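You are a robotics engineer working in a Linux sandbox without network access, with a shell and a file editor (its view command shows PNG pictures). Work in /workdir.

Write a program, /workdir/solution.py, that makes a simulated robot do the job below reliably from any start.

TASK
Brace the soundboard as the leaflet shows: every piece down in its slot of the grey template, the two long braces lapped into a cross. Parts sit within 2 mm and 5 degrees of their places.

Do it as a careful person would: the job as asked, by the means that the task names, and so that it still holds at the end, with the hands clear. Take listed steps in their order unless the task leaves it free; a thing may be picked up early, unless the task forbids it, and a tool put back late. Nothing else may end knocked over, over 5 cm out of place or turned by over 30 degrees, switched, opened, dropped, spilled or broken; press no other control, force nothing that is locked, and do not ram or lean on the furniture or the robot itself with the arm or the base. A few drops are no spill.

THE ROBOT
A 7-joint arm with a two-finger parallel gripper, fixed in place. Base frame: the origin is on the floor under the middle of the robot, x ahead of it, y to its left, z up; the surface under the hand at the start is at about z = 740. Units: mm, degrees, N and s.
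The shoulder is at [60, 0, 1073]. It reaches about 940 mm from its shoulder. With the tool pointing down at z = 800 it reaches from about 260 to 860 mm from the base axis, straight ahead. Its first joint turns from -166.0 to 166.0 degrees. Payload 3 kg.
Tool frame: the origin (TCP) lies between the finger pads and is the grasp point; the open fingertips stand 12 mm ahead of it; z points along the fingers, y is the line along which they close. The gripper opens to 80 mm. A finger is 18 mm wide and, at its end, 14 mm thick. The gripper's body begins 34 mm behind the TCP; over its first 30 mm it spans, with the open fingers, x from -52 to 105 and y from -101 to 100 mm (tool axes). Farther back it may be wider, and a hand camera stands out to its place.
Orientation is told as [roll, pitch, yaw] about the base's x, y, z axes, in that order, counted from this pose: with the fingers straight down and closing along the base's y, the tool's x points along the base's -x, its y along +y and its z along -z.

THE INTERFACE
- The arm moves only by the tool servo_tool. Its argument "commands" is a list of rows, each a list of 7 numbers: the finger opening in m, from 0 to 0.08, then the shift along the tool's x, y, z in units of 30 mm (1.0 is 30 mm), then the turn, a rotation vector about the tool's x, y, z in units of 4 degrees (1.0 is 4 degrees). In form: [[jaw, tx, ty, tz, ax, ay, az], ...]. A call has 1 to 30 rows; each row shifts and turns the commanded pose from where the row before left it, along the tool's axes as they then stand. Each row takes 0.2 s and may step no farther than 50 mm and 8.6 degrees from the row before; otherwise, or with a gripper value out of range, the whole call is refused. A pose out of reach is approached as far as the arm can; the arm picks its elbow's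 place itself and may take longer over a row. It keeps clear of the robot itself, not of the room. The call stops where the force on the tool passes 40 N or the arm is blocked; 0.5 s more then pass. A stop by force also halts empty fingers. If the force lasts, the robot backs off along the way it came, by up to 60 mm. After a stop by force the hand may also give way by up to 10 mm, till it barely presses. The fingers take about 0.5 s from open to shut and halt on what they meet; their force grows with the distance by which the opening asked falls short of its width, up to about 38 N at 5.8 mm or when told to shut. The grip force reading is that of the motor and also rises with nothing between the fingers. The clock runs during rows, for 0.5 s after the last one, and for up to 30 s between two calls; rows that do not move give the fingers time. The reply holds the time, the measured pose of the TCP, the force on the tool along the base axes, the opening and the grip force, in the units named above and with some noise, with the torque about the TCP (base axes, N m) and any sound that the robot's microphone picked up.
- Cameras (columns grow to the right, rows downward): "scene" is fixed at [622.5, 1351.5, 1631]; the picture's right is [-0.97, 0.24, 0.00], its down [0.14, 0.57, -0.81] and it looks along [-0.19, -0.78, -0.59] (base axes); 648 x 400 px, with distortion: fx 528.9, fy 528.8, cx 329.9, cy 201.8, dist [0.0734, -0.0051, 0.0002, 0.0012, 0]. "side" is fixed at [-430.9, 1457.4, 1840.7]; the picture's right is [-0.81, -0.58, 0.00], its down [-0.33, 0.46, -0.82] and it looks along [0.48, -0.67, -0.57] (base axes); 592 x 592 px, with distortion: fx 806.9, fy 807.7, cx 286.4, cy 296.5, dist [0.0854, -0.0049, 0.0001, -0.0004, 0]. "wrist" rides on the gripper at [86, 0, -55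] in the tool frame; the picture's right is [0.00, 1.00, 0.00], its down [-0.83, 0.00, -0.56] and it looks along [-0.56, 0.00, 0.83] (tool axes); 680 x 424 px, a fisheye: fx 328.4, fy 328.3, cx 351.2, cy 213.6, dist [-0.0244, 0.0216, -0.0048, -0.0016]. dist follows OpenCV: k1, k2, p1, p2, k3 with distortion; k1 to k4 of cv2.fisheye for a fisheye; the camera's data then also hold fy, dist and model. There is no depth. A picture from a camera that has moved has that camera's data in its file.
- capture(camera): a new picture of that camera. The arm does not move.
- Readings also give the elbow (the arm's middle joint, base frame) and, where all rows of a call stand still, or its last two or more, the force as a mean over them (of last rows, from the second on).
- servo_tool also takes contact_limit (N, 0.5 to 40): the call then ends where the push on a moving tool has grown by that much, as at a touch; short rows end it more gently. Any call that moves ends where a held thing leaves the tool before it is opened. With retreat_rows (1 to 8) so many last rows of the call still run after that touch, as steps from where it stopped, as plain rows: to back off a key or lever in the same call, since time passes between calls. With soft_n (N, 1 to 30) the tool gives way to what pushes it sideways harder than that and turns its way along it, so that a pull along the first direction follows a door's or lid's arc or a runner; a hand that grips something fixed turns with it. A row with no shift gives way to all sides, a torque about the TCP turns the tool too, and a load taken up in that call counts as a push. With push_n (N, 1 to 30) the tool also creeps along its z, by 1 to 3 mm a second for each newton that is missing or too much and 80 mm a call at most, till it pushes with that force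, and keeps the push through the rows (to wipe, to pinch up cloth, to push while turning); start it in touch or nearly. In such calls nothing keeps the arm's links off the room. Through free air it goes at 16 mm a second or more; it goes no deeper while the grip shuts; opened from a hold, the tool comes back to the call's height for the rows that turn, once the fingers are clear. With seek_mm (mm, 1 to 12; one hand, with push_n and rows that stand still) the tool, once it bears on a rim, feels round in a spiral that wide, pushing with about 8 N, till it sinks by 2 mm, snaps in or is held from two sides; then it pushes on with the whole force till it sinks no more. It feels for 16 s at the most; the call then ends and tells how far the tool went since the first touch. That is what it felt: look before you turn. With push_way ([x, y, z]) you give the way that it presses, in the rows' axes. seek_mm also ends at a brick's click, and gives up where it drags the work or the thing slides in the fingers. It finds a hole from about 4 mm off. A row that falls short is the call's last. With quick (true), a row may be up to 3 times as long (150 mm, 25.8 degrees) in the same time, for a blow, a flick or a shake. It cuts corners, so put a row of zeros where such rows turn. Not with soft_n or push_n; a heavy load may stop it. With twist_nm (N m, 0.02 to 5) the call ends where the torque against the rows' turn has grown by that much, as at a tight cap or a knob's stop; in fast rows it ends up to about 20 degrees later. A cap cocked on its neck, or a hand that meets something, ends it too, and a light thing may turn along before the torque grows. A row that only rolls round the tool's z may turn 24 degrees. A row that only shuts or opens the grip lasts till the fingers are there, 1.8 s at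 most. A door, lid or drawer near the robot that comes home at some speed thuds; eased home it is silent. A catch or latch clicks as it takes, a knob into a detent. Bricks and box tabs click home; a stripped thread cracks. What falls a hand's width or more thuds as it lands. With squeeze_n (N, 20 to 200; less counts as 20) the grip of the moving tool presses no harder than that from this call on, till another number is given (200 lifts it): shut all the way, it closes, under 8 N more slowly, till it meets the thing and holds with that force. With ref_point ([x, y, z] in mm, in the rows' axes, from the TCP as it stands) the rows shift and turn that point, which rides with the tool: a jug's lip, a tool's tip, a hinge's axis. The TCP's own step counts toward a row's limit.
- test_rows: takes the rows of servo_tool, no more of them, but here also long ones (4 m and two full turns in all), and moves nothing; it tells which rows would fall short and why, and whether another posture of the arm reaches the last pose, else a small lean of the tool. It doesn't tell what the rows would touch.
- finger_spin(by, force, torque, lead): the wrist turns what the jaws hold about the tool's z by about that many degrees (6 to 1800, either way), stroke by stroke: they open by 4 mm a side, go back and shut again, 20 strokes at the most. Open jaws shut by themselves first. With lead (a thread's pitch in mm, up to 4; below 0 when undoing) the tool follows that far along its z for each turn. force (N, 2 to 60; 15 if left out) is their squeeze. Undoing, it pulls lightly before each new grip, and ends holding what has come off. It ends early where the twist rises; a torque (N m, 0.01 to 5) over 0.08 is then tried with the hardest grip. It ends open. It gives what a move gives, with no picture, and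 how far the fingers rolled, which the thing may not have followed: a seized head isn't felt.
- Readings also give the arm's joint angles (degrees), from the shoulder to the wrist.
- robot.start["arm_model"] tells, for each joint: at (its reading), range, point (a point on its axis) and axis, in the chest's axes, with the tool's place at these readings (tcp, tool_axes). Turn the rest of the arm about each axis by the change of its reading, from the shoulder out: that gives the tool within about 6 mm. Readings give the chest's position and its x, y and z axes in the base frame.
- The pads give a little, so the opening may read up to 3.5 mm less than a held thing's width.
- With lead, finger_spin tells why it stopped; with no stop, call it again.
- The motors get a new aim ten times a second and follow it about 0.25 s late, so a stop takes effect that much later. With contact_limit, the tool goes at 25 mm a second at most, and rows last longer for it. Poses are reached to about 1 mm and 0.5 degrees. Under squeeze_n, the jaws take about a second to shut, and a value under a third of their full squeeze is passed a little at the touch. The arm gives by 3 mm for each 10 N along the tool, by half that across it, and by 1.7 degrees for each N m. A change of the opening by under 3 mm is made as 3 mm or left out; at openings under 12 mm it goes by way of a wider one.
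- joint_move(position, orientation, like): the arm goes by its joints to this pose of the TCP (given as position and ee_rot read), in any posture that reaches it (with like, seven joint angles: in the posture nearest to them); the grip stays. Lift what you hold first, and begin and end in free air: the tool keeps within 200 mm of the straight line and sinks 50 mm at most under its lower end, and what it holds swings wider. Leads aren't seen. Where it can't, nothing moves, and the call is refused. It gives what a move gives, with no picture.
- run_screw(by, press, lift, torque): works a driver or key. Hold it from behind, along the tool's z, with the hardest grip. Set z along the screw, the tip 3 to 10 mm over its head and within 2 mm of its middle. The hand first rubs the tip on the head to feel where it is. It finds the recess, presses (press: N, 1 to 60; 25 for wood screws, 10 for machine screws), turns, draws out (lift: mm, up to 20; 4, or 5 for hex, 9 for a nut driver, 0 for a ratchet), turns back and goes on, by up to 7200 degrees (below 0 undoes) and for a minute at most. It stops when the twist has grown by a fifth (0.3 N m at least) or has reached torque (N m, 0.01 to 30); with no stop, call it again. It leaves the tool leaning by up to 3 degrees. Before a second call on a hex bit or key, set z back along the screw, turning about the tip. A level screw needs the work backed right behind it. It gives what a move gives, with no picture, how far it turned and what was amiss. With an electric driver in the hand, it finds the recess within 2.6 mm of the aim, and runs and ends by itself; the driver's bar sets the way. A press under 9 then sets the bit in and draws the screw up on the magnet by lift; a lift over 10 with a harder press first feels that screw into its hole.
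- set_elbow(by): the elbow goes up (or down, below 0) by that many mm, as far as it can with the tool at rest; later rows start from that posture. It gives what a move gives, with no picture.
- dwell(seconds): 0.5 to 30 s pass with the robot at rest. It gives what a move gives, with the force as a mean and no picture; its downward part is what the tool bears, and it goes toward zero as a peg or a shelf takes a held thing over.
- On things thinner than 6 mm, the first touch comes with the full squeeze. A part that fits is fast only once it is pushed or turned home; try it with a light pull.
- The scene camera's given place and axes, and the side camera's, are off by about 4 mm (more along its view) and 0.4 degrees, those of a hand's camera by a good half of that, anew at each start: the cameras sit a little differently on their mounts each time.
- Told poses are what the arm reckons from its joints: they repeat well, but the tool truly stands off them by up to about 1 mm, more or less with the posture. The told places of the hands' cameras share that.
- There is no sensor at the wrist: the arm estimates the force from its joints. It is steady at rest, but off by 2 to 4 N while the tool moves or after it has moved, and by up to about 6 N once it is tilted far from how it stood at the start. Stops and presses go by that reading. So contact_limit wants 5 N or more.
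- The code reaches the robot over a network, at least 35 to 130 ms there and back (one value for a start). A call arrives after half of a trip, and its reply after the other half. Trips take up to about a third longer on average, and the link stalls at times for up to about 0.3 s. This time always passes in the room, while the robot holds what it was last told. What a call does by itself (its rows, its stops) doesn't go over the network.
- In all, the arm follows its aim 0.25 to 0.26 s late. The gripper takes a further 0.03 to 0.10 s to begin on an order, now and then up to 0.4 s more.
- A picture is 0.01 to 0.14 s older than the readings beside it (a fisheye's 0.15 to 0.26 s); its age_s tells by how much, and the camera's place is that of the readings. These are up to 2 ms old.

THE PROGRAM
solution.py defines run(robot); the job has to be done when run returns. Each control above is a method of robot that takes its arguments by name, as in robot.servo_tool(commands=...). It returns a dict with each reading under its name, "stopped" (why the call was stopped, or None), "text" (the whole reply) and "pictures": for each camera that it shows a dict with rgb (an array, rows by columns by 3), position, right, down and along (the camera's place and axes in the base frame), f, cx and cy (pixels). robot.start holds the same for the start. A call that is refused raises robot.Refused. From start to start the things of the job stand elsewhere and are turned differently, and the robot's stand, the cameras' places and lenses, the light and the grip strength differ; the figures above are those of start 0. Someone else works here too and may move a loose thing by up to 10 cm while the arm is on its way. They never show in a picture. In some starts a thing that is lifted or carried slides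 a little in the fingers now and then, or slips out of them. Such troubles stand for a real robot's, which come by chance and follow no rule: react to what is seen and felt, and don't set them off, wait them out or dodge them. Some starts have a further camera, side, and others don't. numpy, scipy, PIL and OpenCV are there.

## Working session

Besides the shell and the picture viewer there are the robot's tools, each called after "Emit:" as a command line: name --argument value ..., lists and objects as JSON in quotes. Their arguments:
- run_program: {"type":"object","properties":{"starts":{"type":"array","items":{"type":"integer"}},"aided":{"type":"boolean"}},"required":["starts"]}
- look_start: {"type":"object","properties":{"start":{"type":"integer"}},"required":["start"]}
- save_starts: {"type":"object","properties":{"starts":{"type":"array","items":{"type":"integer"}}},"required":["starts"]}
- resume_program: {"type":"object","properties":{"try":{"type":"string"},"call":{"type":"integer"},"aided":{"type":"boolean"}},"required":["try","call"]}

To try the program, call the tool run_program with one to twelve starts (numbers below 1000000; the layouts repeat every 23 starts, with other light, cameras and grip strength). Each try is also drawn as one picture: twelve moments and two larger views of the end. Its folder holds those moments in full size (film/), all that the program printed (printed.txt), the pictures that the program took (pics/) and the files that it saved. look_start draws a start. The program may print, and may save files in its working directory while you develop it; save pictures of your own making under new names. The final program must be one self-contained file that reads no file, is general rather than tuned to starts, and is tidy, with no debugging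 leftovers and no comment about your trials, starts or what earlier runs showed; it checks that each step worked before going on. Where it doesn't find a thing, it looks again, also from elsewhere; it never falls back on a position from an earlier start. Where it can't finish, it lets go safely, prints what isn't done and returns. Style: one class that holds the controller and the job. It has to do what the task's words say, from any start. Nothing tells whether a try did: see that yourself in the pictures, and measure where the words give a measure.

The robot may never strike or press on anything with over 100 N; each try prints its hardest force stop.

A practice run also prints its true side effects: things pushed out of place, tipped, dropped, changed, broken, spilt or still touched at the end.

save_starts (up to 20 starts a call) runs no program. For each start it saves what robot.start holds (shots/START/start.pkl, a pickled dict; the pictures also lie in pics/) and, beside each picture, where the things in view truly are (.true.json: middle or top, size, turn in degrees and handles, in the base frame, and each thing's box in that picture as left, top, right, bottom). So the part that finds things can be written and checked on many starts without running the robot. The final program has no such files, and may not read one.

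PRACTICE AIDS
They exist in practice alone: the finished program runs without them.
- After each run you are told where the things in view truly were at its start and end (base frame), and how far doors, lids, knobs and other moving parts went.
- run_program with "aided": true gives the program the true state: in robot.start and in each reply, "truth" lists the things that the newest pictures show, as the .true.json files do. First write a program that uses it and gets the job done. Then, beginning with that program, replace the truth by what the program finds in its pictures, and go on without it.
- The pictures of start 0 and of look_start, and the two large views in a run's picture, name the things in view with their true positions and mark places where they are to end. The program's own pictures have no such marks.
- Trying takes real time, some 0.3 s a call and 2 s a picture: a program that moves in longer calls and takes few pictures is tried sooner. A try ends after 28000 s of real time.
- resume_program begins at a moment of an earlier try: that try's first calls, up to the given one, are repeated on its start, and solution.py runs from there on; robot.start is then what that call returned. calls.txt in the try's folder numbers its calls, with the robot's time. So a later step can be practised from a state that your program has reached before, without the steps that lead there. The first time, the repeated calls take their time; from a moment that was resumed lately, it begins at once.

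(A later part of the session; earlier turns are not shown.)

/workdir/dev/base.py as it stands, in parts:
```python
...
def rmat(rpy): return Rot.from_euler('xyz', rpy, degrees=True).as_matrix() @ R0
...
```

View /workdir/view/a.png

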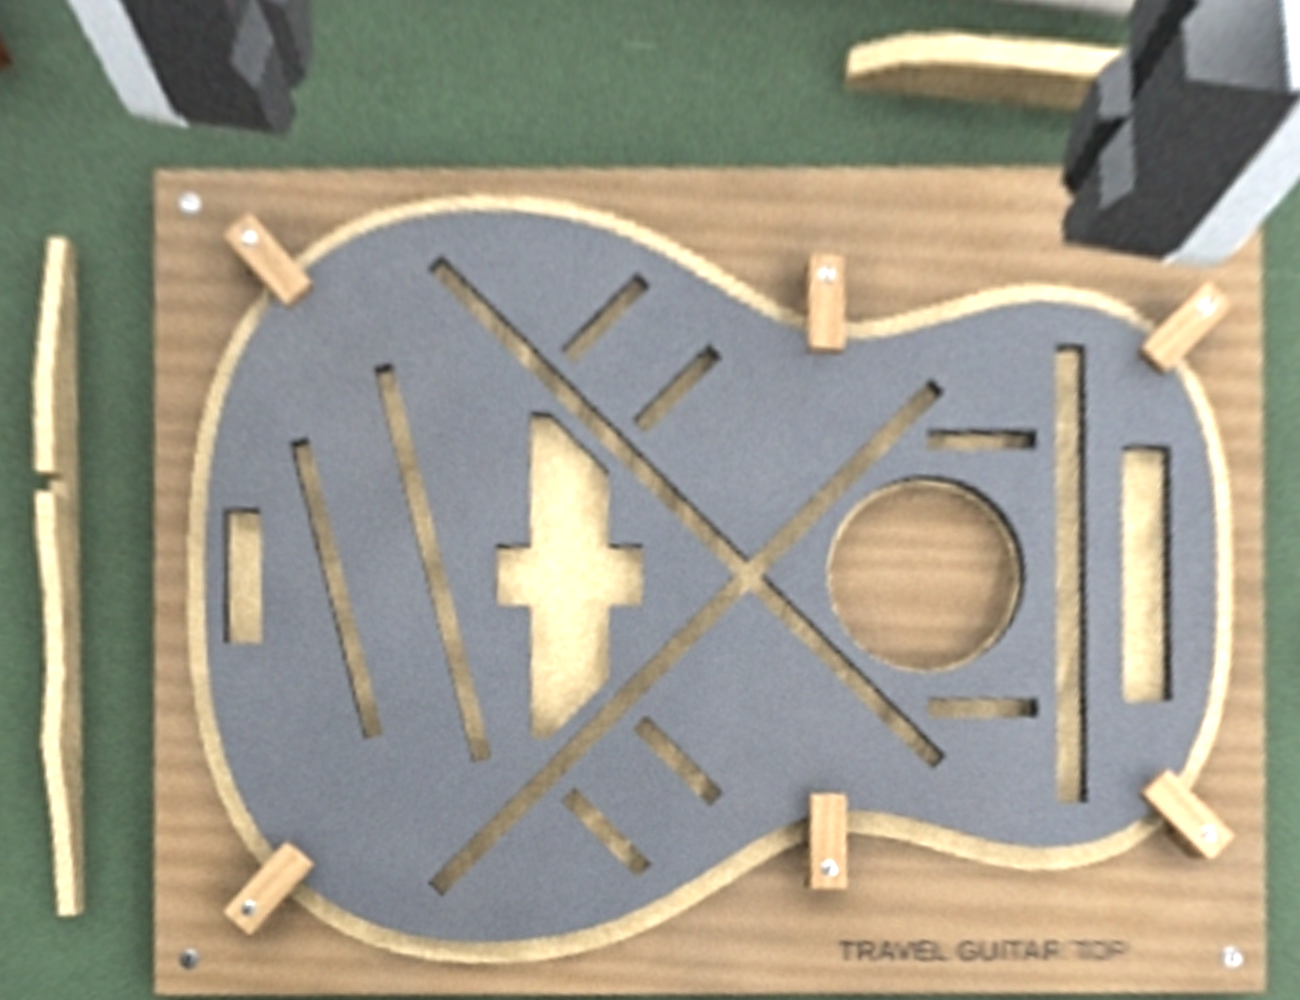

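```bash
cd /workdir; cat > dev/truth.py <<'EOF'
import json,glob
def truth(i):
    th={}
    for f in glob.glob(f'/workdir/shots/{i}/pics/*.true.json'):
        for t in json.load(open(f))['things']:
            th[(t['name'],tuple(t['centre']))]=t
    return [th[k] for k in sorted(th)]
EOF
cd dev; python3 -c "
from truth import *
import numpy as np
for i in range(40):
    T=truth(i); s=''
    for t in T:
        c=t['centre']; r=np.hypot(c[0]-60,c[1])
        if 'leaflet' in t['name'] or 'rest' in t['name']: continue
        ax=t['yaw']+(90 if 'plate' in t['name'] else 0)
        rel=(ax-np.degrees(np.arctan2(c[1],c[0]-60))+90)%180-90
        if r>770 or r<330: s+=' %s r=%d rel=%d;'%(t['name'][:9],r,rel)
    print(i,len(T),set(t['foot_top_z'][0] for t in T),s)
for a in (0,1,5):
  for t,u in zip(truth(a)[:2],truth(a+23)[:2]): print(t['name'],t['centre'],t['yaw'],u['centre'],u['yaw'])
print(set((t['name'],tuple(t['size'])) for i in range(40) for t in truth(i)))
"
cd ..; cat dev/base.py > solution.py; cat >> solution.py <<'EOF'
import time
def run(robot):
    def show(tag,r):
        print(tag,r['clock'],r['position'],r['ee_rot'],r['force'],r['grip_width'],r['gripper_force'],r['stopped'],list(r.get('pictures',{})))
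    r=robot.joint_move(position=[535,-45,830],orientation=[0,0,30]); show('jm',r)
    r=robot.servo_tool(commands=[[0.08,0,0,0,0,0,0]]); show('z',r); print(r['text'])
    def cam():
        p=robot.capture(camera='wrist')['pictures']['wrist']
        print('   cam',p['position'],np.degrees(np.arctan2(-p['right'][0],p['right'][1])).round(3),p['right'],p['along'])
    cam()
    for k in range(4):
        r=robot.servo_tool(commands=[[0.08,0,0.2/30,0,0,0,0]]); show('y+.2',r)
    for k in range(4):
        r=robot.servo_tool(commands=[[0.08,0,-0.2/30,0,0,0,0]]); show('y-.2',r)
    cam()
    for k in range(4):
        r=robot.servo_tool(commands=[[0.08,0,0,0,0,0,0.1/4]]); show('rz+.1',r); cam()
    r=robot.servo_tool(commands=[[0.08,0,0,1,0,0,0]]); show('z30',r); cam()
    r=robot.dwell(seconds=1); show('dwell',r)
    r=robot.servo_tool(commands=[[0.08,0,0,0,0,0,0]]); show('0',r)
    r=robot.servo_tool(commands=[[0.08,0,0,-1,0,0,0]]); show('z-30',r)
    r=robot.servo_tool(commands=[[0.08,1.5,0,0,0,0,2]]*4); show('big',r)
    r=robot.dwell(seconds=1); show('dwell',r)
    r=robot.servo_tool(commands=[[0.08,0,0,0,0,0,0]]); show('0',r)
    for w in (0.04,0.02,0.012,0.009,0.0):
        r=robot.servo_tool(commands=[[w,0,0,0,0,0,0]]); show('w%g'%w,r); cam()
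    r=robot.servo_tool(commands=[[0,0,0,1,0,0,0]]); show('dn',r)
    r=robot.servo_tool(commands=[[0,0,0,0.1,0,0,0]]*20,contact_limit=6); show('touch',r); print(r['text'])
    r=robot.dwell(seconds=1); show('dwell',r);cam()
    r=robot.servo_tool(commands=[[0,0,0,0,0,0,0]]*2); show('0',r)
    r=robot.servo_tool(commands=[[0,0,0,-1,0,0,0]]); show('up',r)
    print(robot.test_rows(commands=[[0,-14,0,0,0,0,0]]))
EOF
```

```text
0 14 {740.0, 751.0}  flat neck r=281 rel=57; tail bloc r=778 rel=30;
1 14 {740.0, 751.0}  finger br r=800 rel=83; finger br r=794 rel=44;
2 15 {740.0, 751.0} 
3 16 {740.0, 751.0}  short ton r=801 rel=7; tail bloc r=789 rel=87;
4 15 {740.0, 751.0}  finger br r=786 rel=73;
5 14 {740.0, 751.0}  dark brid r=860 rel=50; flat neck r=853 rel=60; short ton r=814 rel=-56; thick cro r=801 rel=40;
6 14 {740.0, 751.0}  dark brid r=832 rel=57; thick cro r=870 rel=34;
7 14 {740.0, 751.0}  bottom-no r=823 rel=27; dark brid r=797 rel=38;
8 14 {740.0, 751.0}  short ton r=856 rel=89;
9 14 {740.0, 751.0} 
10 14 {740.0, 751.0}  finger br r=779 rel=61; tail bloc r=774 rel=40;
11 14 {740.0, 751.0}  dark brid r=770 rel=33; finger br r=787 rel=56; tail bloc r=774 rel=-28;
12 14 {740.0, 751.0}  flat neck r=824 rel=-41; long tone r=802 rel=64;
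13 16 {740.0, 751.0}  finger br r=806 rel=52; finger br r=814 rel=15; short ton r=837 rel=73;
14 14 {740.0, 751.0}  dark brid r=880 rel=40; finger br r=322 rel=0; finger br r=789 rel=-66; thick cro r=772 rel=33;
15 15 {740.0, 751.0}  dark brid r=857 rel=71; flat neck r=803 rel=88;
16 14 {740.0, 751.0}  finger br r=805 rel=-21; finger br r=793 rel=88; flat neck r=803 rel=-82;
17 14 {740.0, 751.0}  finger br r=778 rel=79;
18 14 {740.0, 751.0}  dark brid r=771 rel=29; long tone r=776 rel=75;
19 14 {740.0, 751.0}  dark brid r=860 rel=65; finger br r=789 rel=-69; tail bloc r=791 rel=44;
20 14 {740.0, 751.0}  finger br r=284 rel=-3; finger br r=797 rel=77; short ton r=833 rel=58;
21 15 {740.0, 751.0}  finger br r=772 rel=65;
22 15 {740.0, 751.0}  long tone r=780 rel=81; tail bloc r=779 rel=52; thick cro r=799 rel=35;
23 14 {740.0, 751.0}  flat neck r=281 rel=57; tail bloc r=778 rel=30;
24 14 {740.0, 751.0}  finger br r=800 rel=83; finger br r=794 rel=44;
25 14 {740.0, 751.0} 
26 14 {740.0, 751.0}  short ton r=801 rel=8; tail bloc r=789 rel=87;
27 14 {740.0, 751.0}  finger br r=786 rel=73;
28 14 {740.0, 751.0}  dark brid r=860 rel=50; flat neck r=853 rel=60; short ton r=814 rel=-56; thick cro r=801 rel=40;
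29 14 {740.0, 751.0}  dark brid r=832 rel=57; thick cro r=870 rel=34;
30 14 {740.0, 751.0}  bottom-no r=823 rel=27; dark brid r=796 rel=38;
31 16 {740.0, 751.0}  short ton r=856 rel=89;
32 15 {740.0, 751.0} 
33 15 {740.0, 751.0}  finger br r=779 rel=61; tail bloc r=774 rel=40;
34 14 {740.0, 751.0}  dark brid r=770 rel=33; finger br r=787 rel=56; tail bloc r=774 rel=-28;
35 14 {740.0, 751.0}  flat neck r=824 rel=-41; long tone r=801 rel=64;
36 14 {740.0, 751.0}  finger br r=806 rel=52; finger br r=814 rel=15; short ton r=837 rel=73;
37 14 {740.0, 751.0}  dark brid r=880 rel=40; finger br r=322 rel=0; finger br r=789 rel=-66; thick cro r=772 rel=34;
38 14 {740.0, 751.0}  dark brid r=857 rel=71; flat neck r=803 rel=88;
39 14 {740.0, 751.0}  finger br r=805 rel=-21; finger br r=793 rel=88; flat neck r=803 rel=-82;
bottom-notched cross brace [424.0, -21.0, 748.0] -2.0 [424.0, -21.0, 748.0] -2.0
dark bridge plate [505.0, -145.0, 753.0] -110.0 [505.0, -145.0, 753.0] -110.0
bottom-notched cross brace [679.0, 136.0, 748.0] 46.0 [679.0, 136.0, 748.0] 46.0
dark bridge plate [800.0, 56.0, 753.0] -49.0 [800.0, 56.0, 753.0] -49.0
bottom-notched cross brace [782.0, 105.0, 748.0] 47.0 [782.0, 105.0, 748.0] 47.0
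dark bridge plate [919.0, -54.0, 753.0] -43.0 [919.0, -54.0, 753.0] -43.0
{('tail block', (52.0, 14.0, 30.0)), ('short tone bar', (120.0, 7.0, 14.0)), ('top-notched cross brace', (280.0, 7.0, 16.0)), ('bracing leaflet', (420.0, 193.0, 265.0)), ('finger brace', (42.0, 7.0, 12.0)), ('bottom-notched cross brace', (280.0, 7.0, 16.0)), ('flat neck graft', (100.0, 18.0, 8.0)), ('thick cross bar', (180.0, 11.0, 17.0)), ('wooden rest', (78.0, 24.0, 11.0)), ('long tone bar', (160.0, 7.0, 14.0)), ('dark bridge plate', (30.0, 128.0, 4.0))}
```

Emit:
run_program --starts '[4]'

```text
start 4: the program ran to its end; ended at 35 s after 45 calls; force stops 1, the hardest at 40 N; side effects: none; picture: runs/004_start4/film.png
truly, at the start (base frame, mm): top-notched cross brace middle [509.0, 195.0, 748.0], turned 1.0 degrees; bottom-notched cross brace middle [475.0, -551.0, 748.0], turned 176.0 degrees; thick cross bar middle [711.0, -219.0, 748.0], turned -96.0 degrees; long tone bar middle [431.0, 372.0, 747.0], turned 169.0 degrees; short tone bar middle [703.0, 386.0, 747.0], turned 161.0 degrees; finger brace middle [549.0, 266.0, 746.0], turned 76.0 degrees; finger brace middle [550.0, 321.0, 746.0], turned -45.0 degrees; finger brace middle [409.0, 254.0, 746.0], turned -127.0 degrees; finger brace middle [483.0, -339.0, 746.0], turned -19.0 degrees; finger brace middle [665.0, -502.0, 746.0], turned -146.0 degrees; finger brace middle [374.0, -474.0, 746.0], turned 113.0 degrees; flat neck graft middle [427.0, -407.0, 744.0], turned -5.0 degrees; tail block middle [746.0, 237.0, 755.0], turned -152.0 degrees; dark bridge plate middle [596.0, -413.0, 753.0], turned -117.0 degrees; bracing leaflet middle [867.0, -51.0, 873.0], turned -98.0 degrees
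truly, at the end (base frame, mm): top-notched cross brace middle [509.0, 195.0, 748.0], turned 1.0 degrees; bottom-notched cross brace middle [475.0, -551.0, 748.0], turned 176.0 degrees; thick cross bar middle [711.0, -219.0, 748.0], turned -96.0 degrees; long tone bar middle [431.0, 372.0, 747.0], turned 169.0 degrees; short tone bar middle [703.0, 386.0, 747.0], turned 161.0 degrees; finger brace middle [549.0, 266.0, 746.0], turned 76.0 degrees; finger brace middle [550.0, 321.0, 746.0], turned -45.0 degrees; finger brace middle [409.0, 254.0, 746.0], turned -127.0 degrees; finger brace middle [483.0, -339.0, 746.0], turned -19.0 degrees; finger brace middle [665.0, -502.0, 746.0], turned -146.0 degrees; finger brace middle [374.0, -474.0, 746.0], turned 113.0 degrees; flat neck graft middle [427.0, -407.0, 744.0], turned -5.0 degrees; tail block middle [746.0, 237.0, 755.0], turned -152.0 degrees; dark bridge plate middle [596.0, -413.0, 753.0], turned -117.0 degrees; wooden rest middle [596.0, -413.0, 745.0], turned -27.0 degrees
30 17.3 [534.8, -45.1, 830.0] [0.0, 0.2, 29.8] [0.0, -0.6, -0.6] 80.0 0.1 None []
big 18.8 [365.3, -98.5, 829.6] [0.0, -0.1, -2.7] [1.2, 1.4, -0.3] 80.0 0.1 None []
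dwell 20.4 [365.7, -98.5, 829.7] [0.0, 0.2, -2.4] [1.1, 1.0, -0.4] 80.0 0.1 None []
0 21.2 [365.7, -98.5, 829.7] [0.0, 0.2, -2.4] [1.2, 1.0, -0.4] 80.0 0.3 None []
w0.04 22.3 [365.7, -98.5, 829.7] [0.0, 0.2, -2.4] [1.1, 1.0, -0.5] 40.0 0.0 None []
   cam [280.3 -94.8 884.4] -2.384 [0.0416 0.9991 0.0013] [ 0.559  -0.0222 -0.8289]
w0.02 23.4 [365.7, -98.5, 829.7] [0.0, 0.2, -2.4] [0.9, 1.1, -0.4] 20.0 0.1 None []
   cam [280.4 -94.8 884.4] -2.384 [0.0416 0.9991 0.0013] [ 0.559  -0.0222 -0.8288]
w0.012 24.5 [365.7, -98.5, 829.7] [0.0, 0.2, -2.4] [1.2, 1.1, -0.3] 12.0 0.0 None []
   cam [280.3 -94.8 884.4] -2.39 [0.0417 0.9991 0.0013] [ 0.559  -0.0222 -0.8289]
w0.009 25.9 [365.7, -98.5, 829.7] [0.0, 0.2, -2.4] [1.3, 0.9, -0.2] 9.8 0.1 None []
   cam [280.3 -94.8 884.4] -2.384 [0.0416 0.9991 0.0013] [ 0.559  -0.0222 -0.8289]
w0 26.9 [365.7, -98.5, 829.7] [0.0, 0.2, -2.4] [0.9, 0.9, -0.2] 0.0 25.3 None []
   cam [280.3 -94.8 884.4] -2.384 [0.0416 0.9991 0.0013] [ 0.559  -0.0222 -0.8289]
dn 27.8 [365.7, -98.6, 799.9] [0.0, 0.3, -2.4] [1.0, 1.1, 0.0] 0.0 25.1 None []
touch 31.1 [364.9, -99.1, 764.5] [0.0, 0.3, -2.5] [0.4, 0.4, -1.2] 0.0 25.3 stopped in row 14: the force on the tool passed its limit at 40 N (the readings are from after the stop); the commanded pose is now the measured one []
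clock: 31.1
position: [364.9, -99.1, 764.5]
ee_rot: [0.0, 0.3, -2.5]
force: [0.4, 0.4, -1.2]
ft_torque: [0.0, -0.06, -0.11]
grip_width: 0.0
gripper_force: 25.3
joint angles: [-20.7, 14.8, -1.0, 166.3, -13.8, -0.8, -5.4]
elbow: [210.2, -57.9, 1357.0]
joints allow a turn about the tool's z of: [180.0, -250.0]
chest position: [-0.2, 0.1, 1072.8]
chest axes: [[1.0, 0.0, 0.0002], [0.0, 1.0, -0.0001], [-0.0002, 0.0001, 1.0]]
stops so far: 1, the hardest at 40 N
stopped in row 14: the force on the tool passed its limit at 40 N (the readings are from after the stop); the commanded pose is now the measured one
dwell 32.6 [365.1, -99.1, 764.5] [0.0, 0.3, -2.4] [0.7, 0.3, -1.3] 0.0 0.1 None []
   cam [280.1 -95.4 819.3] -2.413 [0.0421 0.9991 0.0023] [ 0.5573 -0.0216 -0.83  ]
0 33.8 [365.0, -99.0, 764.5] [0.0, 0.3, -2.4] [0.9, 0.3, -1.5] 0.0 0.1 None []
up 34.6 [365.3, -98.7, 793.9] [0.0, 0.0, -2.4] [-0.1, 0.0, -2.5] 0.0 0.1 None []
{'stopped': None, 'text': 'every row is in reach', 'every row is in reach': '', 'pictures': {}}
```

```bash
cd /workdir; head -52 runs/004_start4/printed.txt; ls runs/004_start4/pics/*.png | tail -8; python3 -c "
import cv2,glob,numpy as np
f=sorted(glob.glob('runs/004_start4/pics/*wrist.png'))[-6:]
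ims=[cv2.imread(x) for x in f]
cv2.imwrite('view/a.png',np.vstack([np.hstack(ims[i:i+2]) for i in (0,2,4)]))"
```

```text
jm 1.6 [535.4, -44.7, 830.0] [0.0, 0.3, 29.9] [0.1, -0.5, 0.1] 80.0 0.1 None []
z 2.4 [534.8, -45.3, 829.9] [0.0, 0.2, 29.8] [0.2, 0.1, -1.0] 80.0 0.1 None []
clock: 2.4
position: [534.8, -45.3, 829.9]
ee_rot: [0.0, 0.2, 29.8]
force: [0.2, 0.1, -1.0]
mean force: [0.34, 0.1, -0.92]
ft_torque: [0.1, -0.03, -0.04]
grip_width: 80.0
gripper_force: 0.1
joint angles: [-23.1, 15.7, 16.1, 141.4, -10.9, 24.0, -27.3]
elbow: [218.0, -42.2, 1355.8]
joints allow a turn about the tool's z of: [200.0, -220.0]
chest position: [0.0, -0.0, 1072.8]
chest axes: [[1.0, 0.0, 0.0], [0.0, 1.0, 0.0], [0.0, 0.0, 1.0]]
   cam [460.8 -87.5 884.7] 29.821 [-0.4973  0.8676  0.001 ] [ 0.4853  0.2792 -0.8287]
y+.2 3.4 [534.8, -45.3, 829.9] [0.0, 0.2, 29.8] [0.3, -0.1, -0.9] 80.0 0.2 None []
y+.2 4.2 [534.8, -45.3, 829.8] [0.0, 0.2, 29.8] [0.2, -0.1, -0.8] 80.0 0.0 None []
y+.2 5.0 [534.1, -44.2, 830.1] [0.0, 0.2, 29.8] [0.5, -0.3, -1.3] 80.0 0.1 None []
y+.2 5.8 [534.2, -44.2, 830.1] [0.0, 0.2, 29.8] [0.4, -0.4, -1.4] 80.0 0.0 None []
y-.2 6.6 [534.1, -44.2, 830.0] [0.0, 0.2, 29.8] [0.2, -0.3, -1.3] 80.0 0.1 None []
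y-.2 7.5 [534.1, -44.2, 830.1] [0.0, 0.2, 29.8] [0.2, -0.5, -1.4] 80.0 0.0 None []
y-.2 8.3 [534.9, -45.3, 830.0] [0.0, 0.2, 29.8] [0.1, -0.2, -1.0] 80.0 0.0 None []
y-.2 9.1 [534.9, -45.2, 830.1] [0.0, 0.2, 29.8] [0.1, -0.2, -1.1] 80.0 0.1 None []
   cam [460.7 -87.5 884.6] 29.821 [-0.4973  0.8676  0.001 ] [ 0.4852  0.2792 -0.8287]
rz+.1 10.0 [534.9, -45.2, 830.1] [0.0, 0.2, 29.8] [0.0, -0.1, -1.2] 80.0 0.1 None []
   cam [460.7 -87.5 884.6] 29.821 [-0.4973  0.8676  0.0011] [ 0.4851  0.2792 -0.8287]
rz+.1 11.0 [534.9, -45.2, 830.0] [0.0, 0.2, 29.8] [0.0, -0.1, -1.3] 80.0 0.1 None []
   cam [460.7 -87.5 884.6] 29.821 [-0.4973  0.8676  0.0011] [ 0.4852  0.2792 -0.8287]
rz+.1 11.9 [534.9, -45.2, 830.0] [0.0, 0.2, 29.8] [0.1, -0.3, -1.3] 80.0 0.1 None []
   cam [460.7 -87.5 884.6] 29.821 [-0.4973  0.8676  0.0011] [ 0.4852  0.2792 -0.8287]
rz+.1 12.8 [534.9, -45.2, 830.0] [0.0, 0.2, 29.8] [-0.1, -0.1, -1.0] 80.0 0.1 None []
   cam [460.7 -87.5 884.6] 29.821 [-0.4973  0.8676  0.0011] [ 0.4852  0.2792 -0.8287]
z30 13.8 [534.8, -45.0, 800.2] [0.0, 0.2, 29.8] [-1.4, 0.4, -0.6] 80.0 0.0 None []
   cam [460.5 -87.2 854.7] 29.829 [-0.4974  0.8675  0.0009] [ 0.4852  0.2791 -0.8286]
dwell 15.5 [534.6, -45.0, 800.1] [0.0, 0.2, 29.8] [-1.2, 0.4, -0.8] 80.0 0.0 None []
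0 16.3 [534.6, -45.0, 800.1] [0.0, 0.2, 29.8] [-0.8, 0.4, -0.6] 80.0 0.1 None []
z-30 17.3 [534.8, -45.1, 830.0] [0.0, 0.2, 29.8] [0.0, -0.6, -0.6] 80.0 0.1 None []
big 18.8 [365.3, -98.5, 829.6] [0.0, -0.1, -2.7] [1.2, 1.4, -0.3] 80.0 0.1 None []
dwell 20.4 [365.7, -98.5, 829.7] [0.0, 0.2, -2.4] [1.1, 1.0, -0.4] 80.0 0.1 None []
0 21.2 [365.7, -98.5, 829.7] [0.0, 0.2, -2.4] [1.2, 1.0, -0.4] 80.0 0.3 None []
w0.04 22.3 [365.7, -98.5, 829.7] [0.0, 0.2, -2.4] [1.1, 1.0, -0.5] 40.0 0.0 None []
   cam [280.3 -94.8 884.4] -2.384 [0.0416 0.9991 0.0013] [ 0.559  -0.0222 -0.8289]
w0.02 23.4 [365.7, -98.5, 829.7] [0.0, 0.2, -2.4] [0.9, 1.1, -0.4] 20.0 0.1 None []
   cam [280.4 -94.8 884.4] -2.384 [0.0416 0.9991 0.0013] [ 0.559  -0.0222 -0.8288]
w0.012 24.5 [365.7, -98.5, 829.7] [0.0, 0.2, -2.4] [1.2, 1.1, -0.3] 12.0 0.0 None []
   cam [280.3 -94.8 884.4] -2.39 [0.0417 0.9991 0.0013] [ 0.559  -0.0222 -0.8289]
w0.009 25.9 [365.7, -98.5, 829.7] [0.0, 0.2, -2.4] [1.3, 0.9, -0.2] 9.8 0.1 None []
   cam [280.3 -94.8 884.4] -2.384 [0.0416 0.9991 0.0013] [ 0.559  -0.0222 -0.8289]
w0 26.9 [365.7, -98.5, 829.7] [0.0, 0.2, -2.4] [0.9, 0.9, -0.2] 0.0 25.3 None []
   cam [280.3 -94.8 884.4] -2.384 [0.0416 0.9991 0.0013] [ 0.559  -0.0222 -0.8289]
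dn 27.8 [365.7, -98.6, 799.9] [0.0, 0.3, -2.4] [1.0, 1.1, 0.0] 0.0 25.1 None []
runs/004_start4/pics/022_wrist.png
runs/004_start4/pics/024_wrist.png
runs/004_start4/pics/034_wrist.png
runs/004_start4/pics/036_wrist.png
runs/004_start4/pics/038_wrist.png
runs/004_start4/pics/040_wrist.png
runs/004_start4/pics/042_wrist.png
runs/004_start4/pics/047_wrist.png
```

View /workdir/view/a.png

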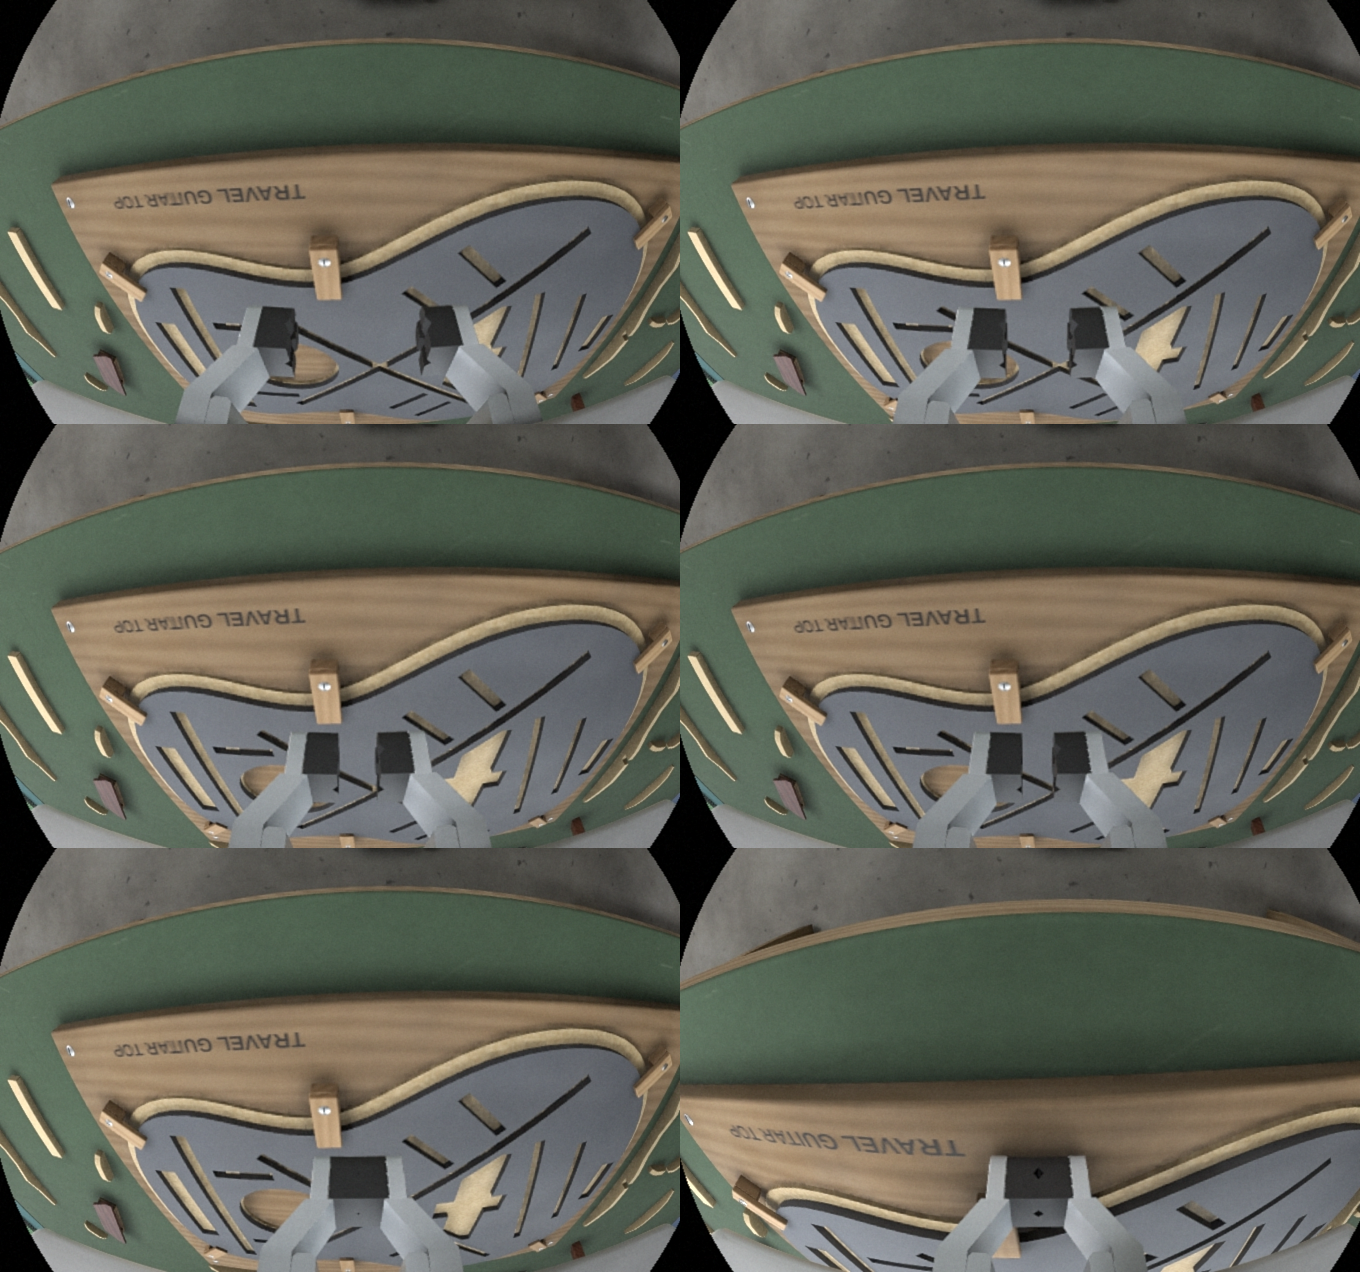

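```bash
cd /workdir; cat dev/base.py > solution.py; cat >> solution.py <<'EOF'
def run(robot):
    st={}
    def rel(r):
        d=st['R'].T@(np.array(r['position'])-st['p']); a=Rot.from_matrix(st['R'].T@rmat(r['ee_rot'])).as_rotvec(degrees=True)
        return np.r_[d,a]
    def seq(name,steps,n=1):
        for s in steps:
            s=np.array(s,float); st['c']+=s
            r=robot.servo_tool(commands=[[0.02]+list(s[:3]/30/n)+list(s[3:]/4/n)]*n)
            print(name,' '.join('%5.2f'%v for v in st['c']),'| err',' '.join('%5.2f'%v for v in rel(r)-st['c']),'| F',r['force'],r['joint angles'][0::2],round(r['clock'],1))
    for p,yaw in (([535,-45,830],0),([450,300,830],70)):
        r=robot.joint_move(position=p,orientation=[0,0,yaw]); st['p']=np.array(p,float); st['R']=rmat([0,0,yaw]); st['c']=np.zeros(6)
        e=np.eye(6)
        seq('0',[e[0]*0]*2)
        seq('y',[e[1]*.2]*8+[-e[1]*.2]*8)
        seq('y2',[e[1]*3,-e[1]*3,-e[1]*3,e[1]*3,e[1]*10,-e[1]*10])
        seq('x',[e[0]*.3]*5+[-e[0]*.3]*5)
        seq('rz',[e[5]*.15]*6+[-e[5]*.15]*6+[e[5]*2,-e[5]*2,-e[5]*2,e[5]*2])
        seq('z',[e[2]*10,e[2]*5+e[1]*.2,e[2]*5+e[1]*.2,e[2]*2+e[1]*.2,e[2]*2+e[5]*.2,e[2]*2+e[5]*.2,-e[2]*26],3)
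EOF
```

```text
(no output)
```

Emit:
run_program --starts '[4]'

```text
start 4: the program ran to its end; ended at 103 s after 116 calls; force stops 0; side effects: none; picture: runs/005_start4/film.png
truly, at the start (base frame, mm): top-notched cross brace middle [509.0, 195.0, 748.0], turned 1.0 degrees; bottom-notched cross brace middle [475.0, -551.0, 748.0], turned 176.0 degrees; thick cross bar middle [711.0, -219.0, 748.0], turned -96.0 degrees; long tone bar middle [431.0, 372.0, 747.0], turned 169.0 degrees; short tone bar middle [703.0, 386.0, 747.0], turned 161.0 degrees; finger brace middle [549.0, 266.0, 746.0], turned 76.0 degrees; finger brace middle [550.0, 321.0, 746.0], turned -45.0 degrees; finger brace middle [409.0, 254.0, 746.0], turned -127.0 degrees; finger brace middle [483.0, -339.0, 746.0], turned -19.0 degrees; finger brace middle [665.0, -502.0, 746.0], turned -146.0 degrees; finger brace middle [374.0, -474.0, 746.0], turned 113.0 degrees; flat neck graft middle [427.0, -407.0, 744.0], turned -5.0 degrees; tail block middle [746.0, 237.0, 755.0], turned -152.0 degrees; dark bridge plate middle [596.0, -413.0, 753.0], turned -117.0 degrees; bracing leaflet middle [867.0, -51.0, 873.0], turned -98.0 degrees
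truly, at the end (base frame, mm): top-notched cross brace middle [509.0, 195.0, 748.0], turned 1.0 degrees; bottom-notched cross brace middle [475.0, -551.0, 748.0], turned 176.0 degrees; thick cross bar middle [711.0, -219.0, 748.0], turned -96.0 degrees; long tone bar middle [431.0, 372.0, 747.0], turned 169.0 degrees; short tone bar middle [703.0, 386.0, 747.0], turned 161.0 degrees; finger brace middle [549.0, 266.0, 746.0], turned 76.0 degrees; finger brace middle [550.0, 321.0, 746.0], turned -45.0 degrees; finger brace middle [409.0, 254.0, 746.0], turned -127.0 degrees; finger brace middle [483.0, -339.0, 746.0], turned -19.0 degrees; finger brace middle [665.0, -502.0, 746.0], turned -146.0 degrees; finger brace middle [374.0, -474.0, 746.0], turned 113.0 degrees; flat neck graft middle [427.0, -407.0, 744.0], turned -5.0 degrees; tail block middle [746.0, 237.0, 755.0], turned -152.0 degrees; dark bridge plate middle [596.0, -413.0, 753.0], turned -117.0 degrees
0.75 | err -0.46  0.49 -0.60 -0.10 -0.10 -0.25 | F [0.1, -0.8, 0.3] [21.7, 14.6, -9.9, -24.9] 85.7
rz -0.00  0.00  0.00  0.00  0.00  0.90 | err -0.46  0.49 -0.60 -0.10 -0.10  0.10 | F [0.5, -0.3, 0.7] [21.8, 14.5, -9.8, -24.4] 86.5
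rz -0.00  0.00  0.00  0.00  0.00  0.75 | err -0.50  0.39 -0.70 -0.10 -0.10  0.25 | F [0.5, -0.5, 0.5] [21.8, 14.5, -9.8, -24.4] 87.3
rz -0.00  0.00  0.00  0.00  0.00  0.60 | err -0.50  0.39 -0.70 -0.10 -0.10 -0.10 | F [0.4, -0.7, 0.4] [21.6, 14.6, -9.9, -24.9] 88.2
rz -0.00  0.00  0.00  0.00  0.00  0.45 | err -0.50  0.39 -0.70 -0.10 -0.10  0.05 | F [0.3, -0.6, 0.5] [21.7, 14.6, -9.9, -24.9] 89.0
rz -0.00  0.00  0.00  0.00  0.00  0.30 | err -0.50  0.39 -0.70 -0.10 -0.10  0.20 | F [0.3, -0.7, 0.4] [21.7, 14.6, -9.9, -24.9] 89.8
rz -0.00  0.00  0.00  0.00  0.00  0.15 | err -0.21  0.29  0.50 -0.10 -0.10 -0.15 | F [-0.1, 0.0, 1.5] [21.6, 14.7, -10.0, -25.3] 90.6
rz -0.00  0.00  0.00  0.00  0.00 -0.00 | err -0.31  0.32  0.30 -0.10 -0.10 -0.00 | F [-0.1, -0.1, 1.6] [21.6, 14.7, -10.0, -25.2] 91.4
rz -0.00  0.00  0.00  0.00  0.00  2.00 | err -0.31  0.32  0.30 -0.10 -0.10 -0.10 | F [0.2, -0.3, 0.1] [22.0, 14.3, -9.8, -23.5] 92.2
rz -0.00  0.00  0.00  0.00  0.00  0.00 | err -0.25  0.20  0.20 -0.10 -0.10 -0.00 | F [0.6, -0.1, 0.2] [21.6, 14.7, -10.0, -25.3] 93.0
rz -0.00  0.00  0.00  0.00  0.00 -2.00 | err -0.25  0.20  0.20 -0.10 -0.10  0.10 | F [1.1, 0.2, 0.7] [21.2, 15.0, -10.3, -27.0] 93.8
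rz -0.00  0.00  0.00  0.00  0.00  0.00 | err -0.40  0.36  0.30 -0.10 -0.10 -0.10 | F [1.4, -0.2, 0.3] [21.5, 14.7, -10.0, -25.3] 94.7
z -0.00  0.00 10.00  0.00  0.00  0.00 | err -0.06  0.13  0.10 -0.10 -0.10 -0.10 | F [0.5, 0.1, 0.6] [21.9, 14.1, -11.0, -24.8] 95.9
z -0.00  0.20 15.00  0.00  0.00  0.00 | err -0.09 -0.17  0.40 -0.10 -0.10 -0.10 | F [0.3, 0.1, -0.8] [22.2, 13.8, -11.4, -24.4] 97.1
z -0.00  0.40 20.00  0.00  0.00  0.00 | err -0.36  0.37  0.50 -0.10 -0.10 -0.10 | F [0.7, -0.1, 0.4] [22.5, 13.4, -11.9, -23.9] 98.4
z -0.00  0.60 22.00  0.00  0.00  0.00 | err -0.42  0.30 -0.10 -0.10 -0.10 -0.10 | F [0.3, 0.0, 1.0] [22.6, 13.3, -12.1, -23.9] 99.6
z -0.00  0.60 24.00  0.00  0.00  0.20 | err -0.29  0.36  0.10 -0.10 -0.20  0.20 | F [0.3, 0.1, 0.2] [22.8, 13.0, -12.2, -23.2] 100.8
z -0.00  0.60 26.00  0.00  0.00  0.40 | err -0.14  0.19  0.70 -0.10 -0.10 -0.00 | F [-0.3, 0.3, 0.9] [22.9, 12.9, -12.4, -23.1] 102.0
z -0.00  0.60  0.00  0.00  0.00  0.40 | err  0.30  1.10  0.50 -0.10 -0.20 -0.00 | F [-0.3, -0.4, -1.0] [21.5, 14.8, -10.0, -24.8] 103.2
```

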